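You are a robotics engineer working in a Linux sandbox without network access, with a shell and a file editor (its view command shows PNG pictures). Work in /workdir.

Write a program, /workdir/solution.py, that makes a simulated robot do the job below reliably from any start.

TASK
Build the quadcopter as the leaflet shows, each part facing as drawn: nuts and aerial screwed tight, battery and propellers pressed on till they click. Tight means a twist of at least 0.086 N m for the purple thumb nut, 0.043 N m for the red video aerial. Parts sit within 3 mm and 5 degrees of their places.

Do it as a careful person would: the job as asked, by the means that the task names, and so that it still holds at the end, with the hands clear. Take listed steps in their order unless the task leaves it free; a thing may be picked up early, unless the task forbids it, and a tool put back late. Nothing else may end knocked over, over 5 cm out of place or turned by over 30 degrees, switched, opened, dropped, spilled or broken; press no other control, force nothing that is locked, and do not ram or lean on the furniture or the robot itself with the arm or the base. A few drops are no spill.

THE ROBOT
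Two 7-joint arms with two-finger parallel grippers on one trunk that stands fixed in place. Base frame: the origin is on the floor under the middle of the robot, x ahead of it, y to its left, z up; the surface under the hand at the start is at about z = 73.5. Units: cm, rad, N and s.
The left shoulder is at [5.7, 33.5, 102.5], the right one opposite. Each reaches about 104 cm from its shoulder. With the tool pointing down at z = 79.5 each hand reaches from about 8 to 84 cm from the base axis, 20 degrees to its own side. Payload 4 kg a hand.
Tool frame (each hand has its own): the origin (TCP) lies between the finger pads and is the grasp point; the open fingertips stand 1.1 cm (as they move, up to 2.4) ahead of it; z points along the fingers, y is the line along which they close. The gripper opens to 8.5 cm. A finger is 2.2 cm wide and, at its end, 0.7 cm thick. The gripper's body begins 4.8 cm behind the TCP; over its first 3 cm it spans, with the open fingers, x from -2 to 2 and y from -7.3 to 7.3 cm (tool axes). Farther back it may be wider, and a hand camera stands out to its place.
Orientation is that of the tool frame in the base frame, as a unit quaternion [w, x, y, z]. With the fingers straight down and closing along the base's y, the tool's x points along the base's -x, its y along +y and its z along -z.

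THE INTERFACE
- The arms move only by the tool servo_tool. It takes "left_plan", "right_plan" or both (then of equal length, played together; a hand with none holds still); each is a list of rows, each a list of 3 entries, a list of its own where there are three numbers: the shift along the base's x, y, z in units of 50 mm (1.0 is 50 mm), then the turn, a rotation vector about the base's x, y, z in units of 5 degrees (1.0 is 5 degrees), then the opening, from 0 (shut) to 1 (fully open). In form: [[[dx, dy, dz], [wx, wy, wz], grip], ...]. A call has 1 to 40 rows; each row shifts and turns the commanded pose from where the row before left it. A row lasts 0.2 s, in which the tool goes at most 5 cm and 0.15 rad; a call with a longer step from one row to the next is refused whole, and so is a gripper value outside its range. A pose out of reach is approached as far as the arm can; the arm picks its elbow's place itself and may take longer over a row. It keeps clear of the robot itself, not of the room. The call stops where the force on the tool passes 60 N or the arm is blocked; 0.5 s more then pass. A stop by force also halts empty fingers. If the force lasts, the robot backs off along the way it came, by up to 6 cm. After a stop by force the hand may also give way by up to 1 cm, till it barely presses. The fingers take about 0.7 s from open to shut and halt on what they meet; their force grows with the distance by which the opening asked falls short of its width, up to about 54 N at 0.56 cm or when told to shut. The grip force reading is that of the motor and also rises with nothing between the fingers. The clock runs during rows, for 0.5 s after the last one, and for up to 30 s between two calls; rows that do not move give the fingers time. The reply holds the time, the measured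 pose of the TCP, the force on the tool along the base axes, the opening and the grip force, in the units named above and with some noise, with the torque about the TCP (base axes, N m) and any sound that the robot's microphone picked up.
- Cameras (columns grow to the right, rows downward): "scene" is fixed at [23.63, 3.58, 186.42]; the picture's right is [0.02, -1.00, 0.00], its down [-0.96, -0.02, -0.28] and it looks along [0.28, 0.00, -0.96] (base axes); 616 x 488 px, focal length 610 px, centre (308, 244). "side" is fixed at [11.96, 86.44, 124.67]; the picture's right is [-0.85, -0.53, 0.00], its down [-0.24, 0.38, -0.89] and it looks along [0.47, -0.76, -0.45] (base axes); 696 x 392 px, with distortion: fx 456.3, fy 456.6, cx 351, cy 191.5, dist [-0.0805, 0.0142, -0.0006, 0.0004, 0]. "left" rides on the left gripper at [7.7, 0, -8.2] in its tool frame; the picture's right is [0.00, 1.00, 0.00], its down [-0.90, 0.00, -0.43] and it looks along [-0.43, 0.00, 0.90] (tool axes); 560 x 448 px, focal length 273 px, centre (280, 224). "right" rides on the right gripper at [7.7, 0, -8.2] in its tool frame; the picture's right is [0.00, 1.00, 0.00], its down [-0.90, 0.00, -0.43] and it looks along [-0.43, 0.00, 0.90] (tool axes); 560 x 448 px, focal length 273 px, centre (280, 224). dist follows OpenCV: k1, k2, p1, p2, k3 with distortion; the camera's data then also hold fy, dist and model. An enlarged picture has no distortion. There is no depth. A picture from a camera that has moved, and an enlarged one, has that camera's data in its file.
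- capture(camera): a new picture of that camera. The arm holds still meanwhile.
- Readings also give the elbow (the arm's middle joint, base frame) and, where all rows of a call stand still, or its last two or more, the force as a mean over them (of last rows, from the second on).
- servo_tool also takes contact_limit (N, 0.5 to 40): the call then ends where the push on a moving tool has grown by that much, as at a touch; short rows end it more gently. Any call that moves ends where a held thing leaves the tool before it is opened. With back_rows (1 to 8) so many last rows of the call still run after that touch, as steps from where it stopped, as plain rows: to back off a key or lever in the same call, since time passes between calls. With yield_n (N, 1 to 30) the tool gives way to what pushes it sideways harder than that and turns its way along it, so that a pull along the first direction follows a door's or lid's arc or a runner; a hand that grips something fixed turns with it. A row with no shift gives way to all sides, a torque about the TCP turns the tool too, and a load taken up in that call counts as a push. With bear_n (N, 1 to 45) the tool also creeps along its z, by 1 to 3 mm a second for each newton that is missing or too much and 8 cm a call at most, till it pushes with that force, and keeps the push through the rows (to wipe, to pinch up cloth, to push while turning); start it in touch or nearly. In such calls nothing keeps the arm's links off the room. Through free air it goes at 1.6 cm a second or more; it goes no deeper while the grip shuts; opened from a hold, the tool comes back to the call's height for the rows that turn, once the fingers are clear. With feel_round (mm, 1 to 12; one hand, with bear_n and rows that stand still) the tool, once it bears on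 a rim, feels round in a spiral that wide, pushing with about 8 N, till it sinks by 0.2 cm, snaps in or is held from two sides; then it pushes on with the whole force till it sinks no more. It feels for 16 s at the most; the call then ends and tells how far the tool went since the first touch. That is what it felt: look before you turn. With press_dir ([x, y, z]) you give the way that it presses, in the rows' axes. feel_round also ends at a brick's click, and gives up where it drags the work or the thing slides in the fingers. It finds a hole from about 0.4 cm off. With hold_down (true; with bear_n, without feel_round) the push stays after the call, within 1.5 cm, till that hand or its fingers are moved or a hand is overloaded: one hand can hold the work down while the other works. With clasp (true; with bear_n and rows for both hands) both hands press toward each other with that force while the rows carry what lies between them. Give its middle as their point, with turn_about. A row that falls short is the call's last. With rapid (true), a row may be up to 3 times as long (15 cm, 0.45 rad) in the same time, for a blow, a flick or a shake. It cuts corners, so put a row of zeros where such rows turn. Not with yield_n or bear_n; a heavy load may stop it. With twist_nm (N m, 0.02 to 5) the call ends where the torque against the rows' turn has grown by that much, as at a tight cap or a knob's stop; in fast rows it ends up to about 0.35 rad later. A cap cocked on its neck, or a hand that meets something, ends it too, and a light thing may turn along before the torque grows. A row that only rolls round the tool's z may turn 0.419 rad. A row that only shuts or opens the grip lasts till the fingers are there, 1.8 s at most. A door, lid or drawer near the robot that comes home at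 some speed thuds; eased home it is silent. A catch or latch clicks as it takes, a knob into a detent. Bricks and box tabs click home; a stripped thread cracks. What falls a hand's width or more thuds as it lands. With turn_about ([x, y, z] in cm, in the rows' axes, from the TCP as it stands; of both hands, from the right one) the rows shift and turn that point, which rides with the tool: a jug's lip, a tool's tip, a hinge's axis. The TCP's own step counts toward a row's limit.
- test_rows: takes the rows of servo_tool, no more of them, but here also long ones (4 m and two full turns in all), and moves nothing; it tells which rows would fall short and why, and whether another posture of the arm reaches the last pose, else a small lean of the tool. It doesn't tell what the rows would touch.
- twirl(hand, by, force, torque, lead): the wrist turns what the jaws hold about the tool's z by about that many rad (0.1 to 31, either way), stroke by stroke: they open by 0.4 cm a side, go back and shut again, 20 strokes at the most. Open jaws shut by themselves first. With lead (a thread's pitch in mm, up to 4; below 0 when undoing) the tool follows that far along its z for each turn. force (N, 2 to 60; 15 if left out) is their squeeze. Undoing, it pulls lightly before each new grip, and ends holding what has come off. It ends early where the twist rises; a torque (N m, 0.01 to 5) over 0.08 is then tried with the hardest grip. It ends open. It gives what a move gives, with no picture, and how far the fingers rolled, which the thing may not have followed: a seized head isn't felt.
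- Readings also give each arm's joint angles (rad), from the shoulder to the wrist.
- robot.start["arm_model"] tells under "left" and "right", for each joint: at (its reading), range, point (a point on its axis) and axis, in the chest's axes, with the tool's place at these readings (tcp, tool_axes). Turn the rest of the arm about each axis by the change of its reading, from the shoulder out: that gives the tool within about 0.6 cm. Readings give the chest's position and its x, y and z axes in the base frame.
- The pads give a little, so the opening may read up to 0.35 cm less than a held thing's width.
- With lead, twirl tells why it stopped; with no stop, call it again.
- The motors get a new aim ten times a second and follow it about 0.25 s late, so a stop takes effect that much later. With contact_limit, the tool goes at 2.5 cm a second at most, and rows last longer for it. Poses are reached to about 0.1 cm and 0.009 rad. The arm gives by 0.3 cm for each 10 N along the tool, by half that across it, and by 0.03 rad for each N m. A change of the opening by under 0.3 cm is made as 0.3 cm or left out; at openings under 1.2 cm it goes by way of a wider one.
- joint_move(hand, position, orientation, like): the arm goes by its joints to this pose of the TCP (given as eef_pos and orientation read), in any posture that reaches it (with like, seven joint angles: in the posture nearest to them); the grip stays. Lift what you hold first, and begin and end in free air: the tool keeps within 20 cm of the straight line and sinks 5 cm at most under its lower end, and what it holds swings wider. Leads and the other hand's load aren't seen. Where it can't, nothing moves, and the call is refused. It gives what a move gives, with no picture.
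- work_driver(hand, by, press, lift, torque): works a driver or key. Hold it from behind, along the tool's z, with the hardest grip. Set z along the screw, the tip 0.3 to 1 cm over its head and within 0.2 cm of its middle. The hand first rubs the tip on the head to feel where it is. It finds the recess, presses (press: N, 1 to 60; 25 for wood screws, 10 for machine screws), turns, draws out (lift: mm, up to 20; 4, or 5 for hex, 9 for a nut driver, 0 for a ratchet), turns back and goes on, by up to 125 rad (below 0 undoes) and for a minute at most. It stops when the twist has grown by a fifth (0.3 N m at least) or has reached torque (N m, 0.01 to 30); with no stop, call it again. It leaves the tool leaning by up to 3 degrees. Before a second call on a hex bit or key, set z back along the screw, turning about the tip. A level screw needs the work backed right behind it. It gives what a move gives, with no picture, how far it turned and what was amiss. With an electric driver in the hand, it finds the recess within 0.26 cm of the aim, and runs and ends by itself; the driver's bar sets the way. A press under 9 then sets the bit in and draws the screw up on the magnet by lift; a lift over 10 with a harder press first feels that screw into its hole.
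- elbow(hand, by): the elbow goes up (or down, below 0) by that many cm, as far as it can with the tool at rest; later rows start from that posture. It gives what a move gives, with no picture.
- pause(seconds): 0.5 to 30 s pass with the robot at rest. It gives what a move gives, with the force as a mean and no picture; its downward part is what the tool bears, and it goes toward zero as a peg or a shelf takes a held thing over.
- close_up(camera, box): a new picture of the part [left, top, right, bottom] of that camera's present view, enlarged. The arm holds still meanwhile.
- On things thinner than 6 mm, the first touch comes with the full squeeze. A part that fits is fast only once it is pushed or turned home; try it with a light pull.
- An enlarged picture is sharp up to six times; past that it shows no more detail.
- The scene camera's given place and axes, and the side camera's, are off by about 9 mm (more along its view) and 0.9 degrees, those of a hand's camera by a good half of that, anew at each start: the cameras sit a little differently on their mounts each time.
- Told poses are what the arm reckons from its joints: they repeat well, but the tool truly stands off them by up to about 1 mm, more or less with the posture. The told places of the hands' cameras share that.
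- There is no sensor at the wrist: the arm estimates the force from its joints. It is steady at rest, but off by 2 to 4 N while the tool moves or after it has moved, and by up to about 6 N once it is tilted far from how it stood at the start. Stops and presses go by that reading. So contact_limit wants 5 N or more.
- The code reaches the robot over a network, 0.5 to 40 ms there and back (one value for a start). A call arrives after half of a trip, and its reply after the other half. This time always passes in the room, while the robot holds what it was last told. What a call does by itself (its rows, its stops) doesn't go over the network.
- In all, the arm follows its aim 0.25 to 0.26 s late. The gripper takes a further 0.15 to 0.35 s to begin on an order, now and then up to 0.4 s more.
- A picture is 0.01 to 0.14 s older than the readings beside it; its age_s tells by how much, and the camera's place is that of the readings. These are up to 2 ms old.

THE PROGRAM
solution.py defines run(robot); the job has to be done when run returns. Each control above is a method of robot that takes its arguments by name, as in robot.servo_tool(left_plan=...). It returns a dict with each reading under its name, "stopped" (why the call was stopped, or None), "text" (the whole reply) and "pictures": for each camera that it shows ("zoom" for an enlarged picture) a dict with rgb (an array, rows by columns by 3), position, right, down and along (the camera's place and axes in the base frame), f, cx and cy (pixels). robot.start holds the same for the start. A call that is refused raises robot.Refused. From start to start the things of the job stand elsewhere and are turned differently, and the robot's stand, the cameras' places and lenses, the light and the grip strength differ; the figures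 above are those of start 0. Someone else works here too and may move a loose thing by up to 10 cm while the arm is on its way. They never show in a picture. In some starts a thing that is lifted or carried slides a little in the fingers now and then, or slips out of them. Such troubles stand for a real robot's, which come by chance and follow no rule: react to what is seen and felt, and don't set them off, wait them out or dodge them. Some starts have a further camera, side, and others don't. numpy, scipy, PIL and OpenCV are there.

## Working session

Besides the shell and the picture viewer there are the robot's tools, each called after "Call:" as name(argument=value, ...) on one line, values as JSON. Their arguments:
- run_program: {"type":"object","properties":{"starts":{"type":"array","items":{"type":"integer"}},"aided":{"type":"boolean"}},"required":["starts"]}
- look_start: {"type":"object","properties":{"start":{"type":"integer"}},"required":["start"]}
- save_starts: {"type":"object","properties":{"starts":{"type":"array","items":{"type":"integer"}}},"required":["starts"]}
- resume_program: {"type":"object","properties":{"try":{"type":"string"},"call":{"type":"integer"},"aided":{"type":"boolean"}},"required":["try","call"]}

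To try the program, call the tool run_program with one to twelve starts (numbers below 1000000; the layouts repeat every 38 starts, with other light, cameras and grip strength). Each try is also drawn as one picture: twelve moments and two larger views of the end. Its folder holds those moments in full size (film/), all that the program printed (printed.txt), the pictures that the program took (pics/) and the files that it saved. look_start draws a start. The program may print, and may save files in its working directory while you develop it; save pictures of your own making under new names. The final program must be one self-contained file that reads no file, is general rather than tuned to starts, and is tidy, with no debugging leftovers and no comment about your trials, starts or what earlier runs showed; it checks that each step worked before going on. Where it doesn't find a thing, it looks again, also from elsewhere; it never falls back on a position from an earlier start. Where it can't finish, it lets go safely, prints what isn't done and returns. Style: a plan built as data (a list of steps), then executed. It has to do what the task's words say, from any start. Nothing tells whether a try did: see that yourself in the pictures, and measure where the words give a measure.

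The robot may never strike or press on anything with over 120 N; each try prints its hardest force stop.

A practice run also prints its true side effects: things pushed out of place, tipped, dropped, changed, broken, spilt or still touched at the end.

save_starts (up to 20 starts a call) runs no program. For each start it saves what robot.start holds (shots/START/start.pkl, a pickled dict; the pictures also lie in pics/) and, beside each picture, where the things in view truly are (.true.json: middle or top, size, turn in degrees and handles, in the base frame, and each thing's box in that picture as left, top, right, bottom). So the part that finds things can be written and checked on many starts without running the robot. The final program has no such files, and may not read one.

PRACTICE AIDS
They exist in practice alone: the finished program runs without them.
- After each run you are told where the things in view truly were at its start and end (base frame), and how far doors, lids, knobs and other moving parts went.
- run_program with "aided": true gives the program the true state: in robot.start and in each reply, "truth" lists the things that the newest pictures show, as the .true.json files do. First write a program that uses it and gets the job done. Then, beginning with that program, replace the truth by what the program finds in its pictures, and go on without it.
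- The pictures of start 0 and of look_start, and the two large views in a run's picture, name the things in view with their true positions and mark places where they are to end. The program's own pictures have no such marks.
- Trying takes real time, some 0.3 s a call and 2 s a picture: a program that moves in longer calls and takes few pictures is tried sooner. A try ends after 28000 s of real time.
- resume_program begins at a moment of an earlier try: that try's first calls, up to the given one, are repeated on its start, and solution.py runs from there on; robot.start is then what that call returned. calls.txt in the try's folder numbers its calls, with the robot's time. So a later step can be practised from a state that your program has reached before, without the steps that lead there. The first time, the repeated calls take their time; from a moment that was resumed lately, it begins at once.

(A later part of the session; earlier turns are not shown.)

```bash
cd /workdir; ls; wc -l src/*.py; cat dev/build.sh
```

```text
__pycache__
bak
dev
pics
runs
shots
solution.py
src
start0
    82 src/a_geom.py
   141 src/b_solid.py
   139 src/c_parts.py
   206 src/d_fit.py
   184 src/e_find.py
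   130 src/e_stray.py
   213 src/f_hand.py
   143 src/g_kinds.py
   128 src/h_bench.py
   311 src/i_choose.py
    64 src/j_move.py
   197 src/k_look.py
   190 src/l_handle.py
   233 src/m_build.py
    33 src/z_run.py
  2394 total
#!/bin/bash
# usage: build.sh [extra files...] -> solution.py
cd /workdir; cat src/[a-z]_*.py "$@" > solution.py; python3 -m py_compile solution.py
```

```bash
cd /workdir; cat src/a_geom.py src/b_solid.py src/c_parts.py
```

```text
from contextlib import suppress
from dataclasses import dataclass, replace
from functools import cached_property, lru_cache, partial
from itertools import chain, islice, product

import cv2
import numpy as np
from scipy import ndimage
from scipy.optimize import least_squares
from scipy.spatial import cKDTree
from scipy.spatial.transform import Rotation

# ----------------------------------------------------------------------------
# Geometry. Lengths are in cm, angles in degrees, poses are 4 x 4 matrices.
# ----------------------------------------------------------------------------

UP = np.array([0.0, 0.0, 1.0])


def pose(rotation=None, place=(0, 0, 0)):
    result = np.eye(4)
    if rotation is not None:
        result[:3, :3] = rotation
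    result[:3, 3] = place
    return result


def shift(x=0.0, y=0.0, z=0.0):
    return pose(None, (x, y, z))


def turn(axis, degrees):
    return pose(Rotation.from_euler(axis, degrees, degrees=True).as_matrix())


def flat(x, y, yaw=0.0, z=0.0):
    return shift(x, y, z) @ turn("z", yaw)


def inverse(T):
    return pose(T[:3, :3].T, -T[:3, :3].T @ T[:3, 3])


def apply(T, points):
    return np.asarray(points, float) @ T[:3, :3].T + T[:3, 3]


def from_step(step):
    """The pose for a shift and a rotation vector (rad), six numbers."""
    return pose(Rotation.from_rotvec(step[3:]).as_matrix(), step[:3])


def to_step(T):
    return np.r_[T[:3, 3], Rotation.from_matrix(T[:3, :3]).as_rotvec()]


def about(point, T):
    """The same motion, but about a point instead of the origin."""
    return shift(*point) @ T @ shift(*np.negative(point))


def yaw_of(T):
    return np.degrees(np.arctan2(T[1, 0], T[0, 0]))


def tilt_of(T):
    return np.degrees(np.arccos(np.clip(T[2, 2], -1, 1)))


def wrap(degrees, period=360.0):
    return (degrees + period / 2) % period - period / 2


def unit(v):
    v = np.asarray(v, float)
    return v / np.maximum(np.linalg.norm(v, axis=-1, keepdims=True), 1e-12)


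def heading(degrees):
    return np.array([np.cos(np.radians(degrees)), np.sin(np.radians(degrees)), 0.0])


# ----------------------------------------------------------------------------
# Shapes: every thing is a list of painted convex solids.
# ----------------------------------------------------------------------------

PAINTS = {
    "mat": (100, 140, 112), "black": (28, 28, 32), "white": (205, 205, 205),
    "grey": (160, 160, 168), "steel": (130, 135, 132), "red": (185, 55, 50),
    "orange": (215, 120, 55), "yellow": (225, 190, 45), "brass": (160, 130, 50),
    "blue": (45, 90, 175), "purple": (110, 60, 160), "unsure": (0, 0, 0),
}
PAINT_NAMES = list(PAINTS)
PAINT_RGB = np.array(list(PAINTS.values()), float)
MAT, STEEL, UNSURE = (PAINT_NAMES.index(name) for name in ("mat", "steel", "unsure"))


class Solid:
    """A convex solid, given as a stack of anticlockwise rings of corners."""

    def __init__(self, rings, paint):
        self.rings = np.asarray(rings, float)
        self.paint = paint

    def moved(self, T):
        return Solid(apply(T, self.rings), self.paint)


def prism(outline, z0, z1, paint):
    return Solid([[(x, y, z) for x, y in outline] for z in (z0, z1)], paint)


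def oblong(x0, x1, y0, y1, radius=0.0, steps=3):
    """The outline of a rectangle with rounded corners."""
    corners = [(x1 - radius, y1 - radius), (x0 + radius, y1 - radius),
               (x0 + radius, y0 + radius), (x1 - radius, y0 + radius)]
    angles = np.linspace(0, 90, steps + 1) if radius else [0]
    return [np.add(corner, radius * heading(90 * k + a)[:2])
            for k, corner in enumerate(corners) for a in angles]


def block(x0, x1, half_width, z0, z1, paint, radius=0.0, y=0.0):
    return prism(oblong(x0, x1, y - half_width, y + half_width, radius), z0, z1, paint)


def lathe(x, y, profile, paint, sides=20):
    """A solid of revolution; the profile lists (radius, height) from below."""
    rim = np.array([heading(360 * k / sides) for k in range(sides)])
    return Solid([rim * radius + (x, y, z) for radius, z in profile], paint)


def spot(x, y, radius, z, paint="black"):
    return lathe(x, y, [(radius, z), (radius, z + 0.004)], paint, 16)


def around(solids, angles):
    return [solid.moved(turn("z", angle)) for angle in angles for solid in solids]


class Shape:
    """The solids of one thing, packed for casting rays and listing edges."""

    def __init__(self, solids):
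        self.solids = solids
        self.paints = np.array([PAINT_NAMES.index(solid.paint) for solid in solids])
        self.points = np.concatenate([solid.rings.reshape(-1, 3) for solid in solids])
        planes, edges, self.faces, self.corners = [], [], [], []
        point, face = 0, 0
        for number, solid in enumerate(solids):
            rings = solid.rings
            k, n = rings.shape[:2]
            after = np.roll(rings, -1, 1)
            caps = np.cross(rings[[0, -1]], after[[0, -1]]).sum(1) * [[-1], [1]]
            sides = np.cross(after[1:] - rings[:-1], rings[1:] - after[:-1])
            normals = unit(np.concatenate([caps[:1], sides.reshape(-1, 3), caps[1:]]))
            planes.append(np.c_[normals, (rings.reshape(-1, 3) @ normals.T).max(0)])
            corner = point + np.arange(k * n).reshape(k, n)
            side = face + 1 + np.arange((k - 1) * n).reshape(k - 1, n)
            band = np.vstack([np.full(n, face), side, np.full(n, side.max() + 1)])
            for columns in ((corner, np.roll(corner, -1, 1), band[:-1], band[1:]),
                            (corner[:-1], corner[1:], np.roll(side, 1, 1), side)):
                edges.append(np.stack([*columns, np.full_like(columns[0], number)], -1).reshape(-1, 5))
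            self.faces.append(slice(face, face + len(normals)))
            self.corners.append(slice(point, point + k * n))
            point, face = point + k * n, face + len(normals)
        self.planes, self.edges = np.concatenate(planes), np.concatenate(edges)
        self.middles = np.array([self.points[span].mean(0) for span in self.corners])
        self.radii = np.array([np.linalg.norm(self.points[span] - middle, axis=1).max()
                               for span, middle in zip(self.corners, self.middles)])
        self.middle = (self.points.min(0) + self.points.max(0)) / 2
        self.radius = np.linalg.norm(self.points - self.middle, axis=1).max()

    def cast(self, eye, rays):
        """Distance, paint and surface normal where each unit ray first meets the shape."""
        reach = np.full(len(rays), np.inf)
        paint = np.full(len(rays), MAT)
        normal = np.zeros((len(rays), 3))
        offsets = self.middles - eye
        near = (offsets ** 2).sum(1)[:, None] - (offsets @ rays.T) ** 2 < self.radii[:, None] ** 2
        for number in np.flatnonzero(near.any(1)):
            which = np.flatnonzero(near[number])
            planes = self.planes[self.faces[number]]
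            slope = rays[which] @ planes[:, :3].T + 1e-12
            cross = (planes[:, 3] - planes[:, :3] @ eye) / slope
            entries = np.where(slope < 0, cross, -np.inf)
            entry, leave = entries.max(1), np.where(slope > 0, cross, np.inf).min(1)
            hit = (entry < leave) & (entry > 0) & (entry < reach[which])
            reach[which[hit]] = entry[hit]
            paint[which[hit]] = self.paints[number]
            normal[which[hit]] = planes[entries[hit].argmax(1), :3]
        return reach, paint, normal

    def surface(self, spacing):
        """Points spread over the outside."""
        ends = self.points[self.edges[:, :2]]
        counts = np.ceil(np.linalg.norm(ends[:, 1] - ends[:, 0], axis=1) / spacing).astype(int) + 1
        points = [np.linspace(a, b, count) for (a, b), count in zip(ends, counts)]
        across = np.arange(-self.radius, self.radius, spacing)
        grid = np.stack(np.meshgrid(across, across, [0.0]), -1).reshape(-1, 3)
        for axis, sign in product(range(3), (1, -1)):
            eye = self.middle + 300 * sign * np.roll(UP, axis)
            rays = unit(self.middle + np.roll(grid, axis, 1) - eye)
            reach = self.cast(eye, rays)[0]
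            points.append((eye + rays * np.minimum(reach, 1e3)[:, None])[np.isfinite(reach)])
        points = np.concatenate(points)
        return points[np.unique(np.rint(points / (0.6 * spacing)), axis=0, return_index=True)[1]]

    def gap(self, points, within=3.0):
        """How near the points come to the shape (a low estimate); below 0 if one is inside."""
        nearest = within
        for faces, corners in zip(self.faces, self.corners):
            box = self.points[corners]
            close = points[((points > box.min(0) - nearest) & (points < box.max(0) + nearest)).all(1)]
            if len(close):
                nearest = min(nearest, (close @ self.planes[faces, :3].T - self.planes[faces, 3]).max(1).min())
        return nearest


def apart(shape, A, B):
    """How far a shape's points lie apart, at most, between two poses."""
    return np.linalg.norm(apply(A, shape.points) - apply(B, shape.points), axis=1).max()


# ----------------------------------------------------------------------------
# The parts. Each has x toward the drone's nose, z up and z = 0 at its foot.
# ----------------------------------------------------------------------------

CORNERS = (45, 135, 225, 315)
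POST, STUD, PIN, MOTOR = 2.157, 4.8, 6.4, 7.7
DECK, ROOF, BELL = 0.8, 3.8, 4.12


def plate(tab_end, z0, z1):
    body = [(8.0, 1.4), (7.3, 2.1), (-7.0, 2.1), (-7.7, 1.4), (-7.7, -1.4), (-7.0, -2.1), (7.3, -2.1), (8.0, -1.4)]
    return [prism(body, z0, z1, "black"), block(-2.6, 2.6, 3.3, z0, z1, "black"),
            *around([block(3, tab_end, 1.1, z0, z1, "black")], CORNERS)]


def peg(x, radius, z0, z1, paint, cone=0.3):
    return lathe(x, 0, [(radius, z0), (radius, z1 - cone), (0.45 * radius, z1)], paint, 12)


def rails(x, half_length, z0, z1, angles):
    """Orange walls whose inner face, at x, is bevelled along the top."""
    rings = [[(a, b, z) for a, b in oblong(x + bevel, x + 0.32, -half_length, half_length)]
             for z, bevel in ((z0, 0), (z1 - 0.17, 0), (z1, 0.17))]
    return around([Solid(rings, "orange")], angles)


def bottom_plate():
    seat = rails(1.03, 1.55, DECK, 1.6, (0, 180)) + rails(1.23, 1.33, DECK, 1.6, (90, 270))
    pegs = [peg(STUD, 0.2, DECK, 5.38, "steel"), peg(PIN, 0.19, DECK, 1.6, "steel"), peg(POST, 0.14, DECK, 3.4, "brass")]
    return plate(7.1, 0.5, DECK) + around(pegs, CORNERS) + [wall.moved(shift(6.4)) for wall in seat]


def top_plate():
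    return [*plate(5.7, 0, 0.28), *around([spot(STUD, 0, 0.24, 0.28, "unsure")], CORNERS),
            *rails(3.64, 1.2, 0.28, 0.97, (0, 180)), *rails(1.79, 1.6, 0.28, 1.28, (90, 270)),
            *[block(-3.2, -2.4, 0.26, 0.28, 0.29, "brass", y=y) for y in (-0.6, 0.6)],
            lathe(0, 0, [(0.56, 0.28), (0.56, 0.48)], "brass", 6).moved(flat(-6.4, 0, 30)),
            peg(-6.4, 0.3, 0.48, 1.19, "brass", 0.2)]


def board(paint):
    return [block(-1.95, 1.95, 1.95, 0.72, 0.89, paint, 0.2),
            *around([spot(POST, 0, 0.18, 0.89), lathe(POST, 0, [(0.41, 0), (0.41, 0.72)], "steel", 12)], CORNERS),
            *[block(-1, 1, 0.25, 0.89, 1.11, "white", y=y) for y in (-1.7, 1.7)], block(-1, 1, 1.95, 0.4, 0.72, "unsure")]


def driver_board():
    fins = [block(-1.06, 1.06, 0.095, 0.89, 1.13, "steel", y=0.362 * k) for k in range(-3, 4)]
    capacitor = lathe(0, 0, [(0.49, 1.95), (0.49, 3.6)], "yellow").moved(shift(z=0.66) @ turn("y", -90))
    return [*board("blue"), *fins, capacitor]


def controller():
    arrow = [block(-0.91, 0, 0.31, 1.15, 1.16, "white"), prism([(0, -0.81), (0.96, 0), (0, 0.81)], 1.15, 1.16, "white")]
    return [*board("purple"), block(-1.08, 1.08, 1.08, 0.89, 1.15, "black"), *arrow]


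def drone_camera():
    lens = lathe(0, 0, [(0.685, 1.0), (0.685, 2.1), (0.585, 2.2)], "black")
    return [block(-1, 1, 1.2, 0, 2.45, "white", 0.22), lens.moved(shift(z=1.6) @ turn("y", 90))]


def motor_arm(paint):
    """The origin lies under the stud's hole, and x points toward the motor."""
    windings = around([block(0.61, 1.0, 0.195, BELL, BELL + 0.01, "orange")], range(0, 360, 60))
    motor = [lathe(0, 0, [(1.13, 0), (1.6, 1.61), (1.6, 2.21)], paint),
             lathe(0, 0, [(1.35, 2.21), (1.35, 2.64)], "black"),
             lathe(0, 0, [(1.4, 2.64), (1.4, 3.74), (1.16, BELL)], "steel"),
             spot(0, 0, 1.16, BELL, "white"), peg(0, 0.255, BELL, 4.95, "steel"), *windings]
    return [block(-0.805, 0.805, 0.805, DECK, ROOF, paint, 0.22), spot(0, 0, 0.226, ROOF),
            block(0, 2.41, 0.805, DECK, 2.2, paint, 0.22), spot(PIN - STUD, 0, 0.226, 2.2),
            block(2.2, 6.7, 0.7, 0.99, 2.14, paint), block(2.2, 6.5, 0.267, 2.14, 2.31, "black"),
            *[block(x - 0.4, x + 0.4, 0.71, 1.26, 1.86, "black") for x in (3.3, 4.5, 5.7)],
            lathe(3.2, 0, [(0.5, 0), (0.5, 0.99)], paint, 12), *[solid.moved(shift(MOTOR)) for solid in motor]]


def thumb_nut():
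    return [lathe(0, 0, [(0.77, 0), (0.77, 1.79)], "purple", 24), spot(0, 0, 0.23, 1.79), spot(0, 0, 0.23, -0.004)]


def aerial():
    return [lathe(0, 0, [(0.555, 0), (0.655, 0.1), (0.655, 1.6)], "brass"),
            lathe(0, 0, [(0.615, 1.6), (0.3, 2.17)], "black"), lathe(0, 0, [(0.3, 2.17), (0.3, 5.0)], "black"),
            lathe(0, 0, [(0.43, 5.0), (0.895, 5.3), (0.895, 6.81), (0.59, 7.21)], "red")]


def battery():
    return [block(-3.6, 3.61, 1.755, 0, 2.97, "grey", 0.3), block(-3.61, -2.325, 1.76, 0.15, 2.975, "red", 0.3),
            block(-1.775, 3.26, 1.305, 2.97, 2.98, "white")]


def propeller(paint, hand):
    """The blades lean one way or the other, as hand is 1 or -1."""
    stations = [(0.6, 0.345, 0.21), (1.7, 0.58, 0.27), (2.9, 0.74, 0.26),
                (4.2, 0.68, 0.195), (5.6, 0.45, 0.1), (6.33, 0.12, 0.02)]
    rings = [[(x, side * half, 0.35 + side * hand * rise + skin) for side, skin in
              ((1, -0.03), (1, 0.03), (-1, 0.03), (-1, -0.03))] for x, half, rise in stations]
    blade = [Solid(rings[k:k + 2], paint) for k in range(5)]
    hub = lathe(0, 0, [(0.71, 0), (0.71, 1.62), (0.53, 1.95), (0.22, 2.2)], paint)
    return [hub, *around(blade, (0, 120, 240))]


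def stand():
    return [block(-2, 2, 2, 0, 0.79, "steel", 0.4), block(-1.95, 1.95, 1.95, 0.79, 0.8, "grey", 0.35),
            peg(0, 0.28, 0.8, 1.5, "steel")]


def leaflet():
    """The origin lies at the middle of its foot, and it leans toward x."""
    return [block(0, 30.7, 21.5, -0.3, 0, "white").moved(shift(z=0.15) @ turn("y", -60)),
            block(0.5, 20, 21.5, 0, 0.2, "unsure")]


def fingertip(width):
    """How far the fingertips stand ahead of the TCP at this opening."""
    return 2.4 - 5.715 * (1 - np.sqrt(1 - (width / 11.43 - 0.103) ** 2))


def gripper(width, margin=0.0):
    """The hand's outer form in the tool frame."""
    tip, half = fingertip(width), width / 2

    def taper(*sections):
        return Solid([[(x, y, z) for x, y in oblong(x0 - margin, x1 + margin, y0 - margin, y1 + margin)]
                      for z, x0, x1, y0, y1 in sections], "unsure")

    finger = [taper((tip - 3.8, -1.1, 1.1, half, half + 0.75), (tip + margin, -1.1, 1.1, half, half + 0.75)),
              taper((tip - 3.8, -0.8, 0.8, half + 0.5, half + 1.6), (tip - 0.5, -0.8, 0.8, half + 0.5, half + 1.4)),
              taper((-7.8, -2, 2, 0.3, 5.8 + 0.35 * half), (tip - 5.4, -2, 2, 0.75 * half, half + 3.3),
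                    (tip - 3.8, -1.6, 1.6, half, half + 1.8))]
    return [*around(finger, (0, 180)), taper((-7.8, -2, 2, -4, 4), (-4.8, -2, 2, -4, 4))]


def wrist():
    """What lies behind the hand, in the tool frame: the wrist and its cameras."""
    return [lathe(0, 0, [(4.8, -36), (4.8, -7.8)], "unsure", 8), block(3, 10.8, 1.8, -12.3, -7.3, "unsure"),
            block(-6.5, 0, 2.5, -12, -6.5, "unsure"), block(0, 8.5, 4.8, -21, -15, "unsure")]
```

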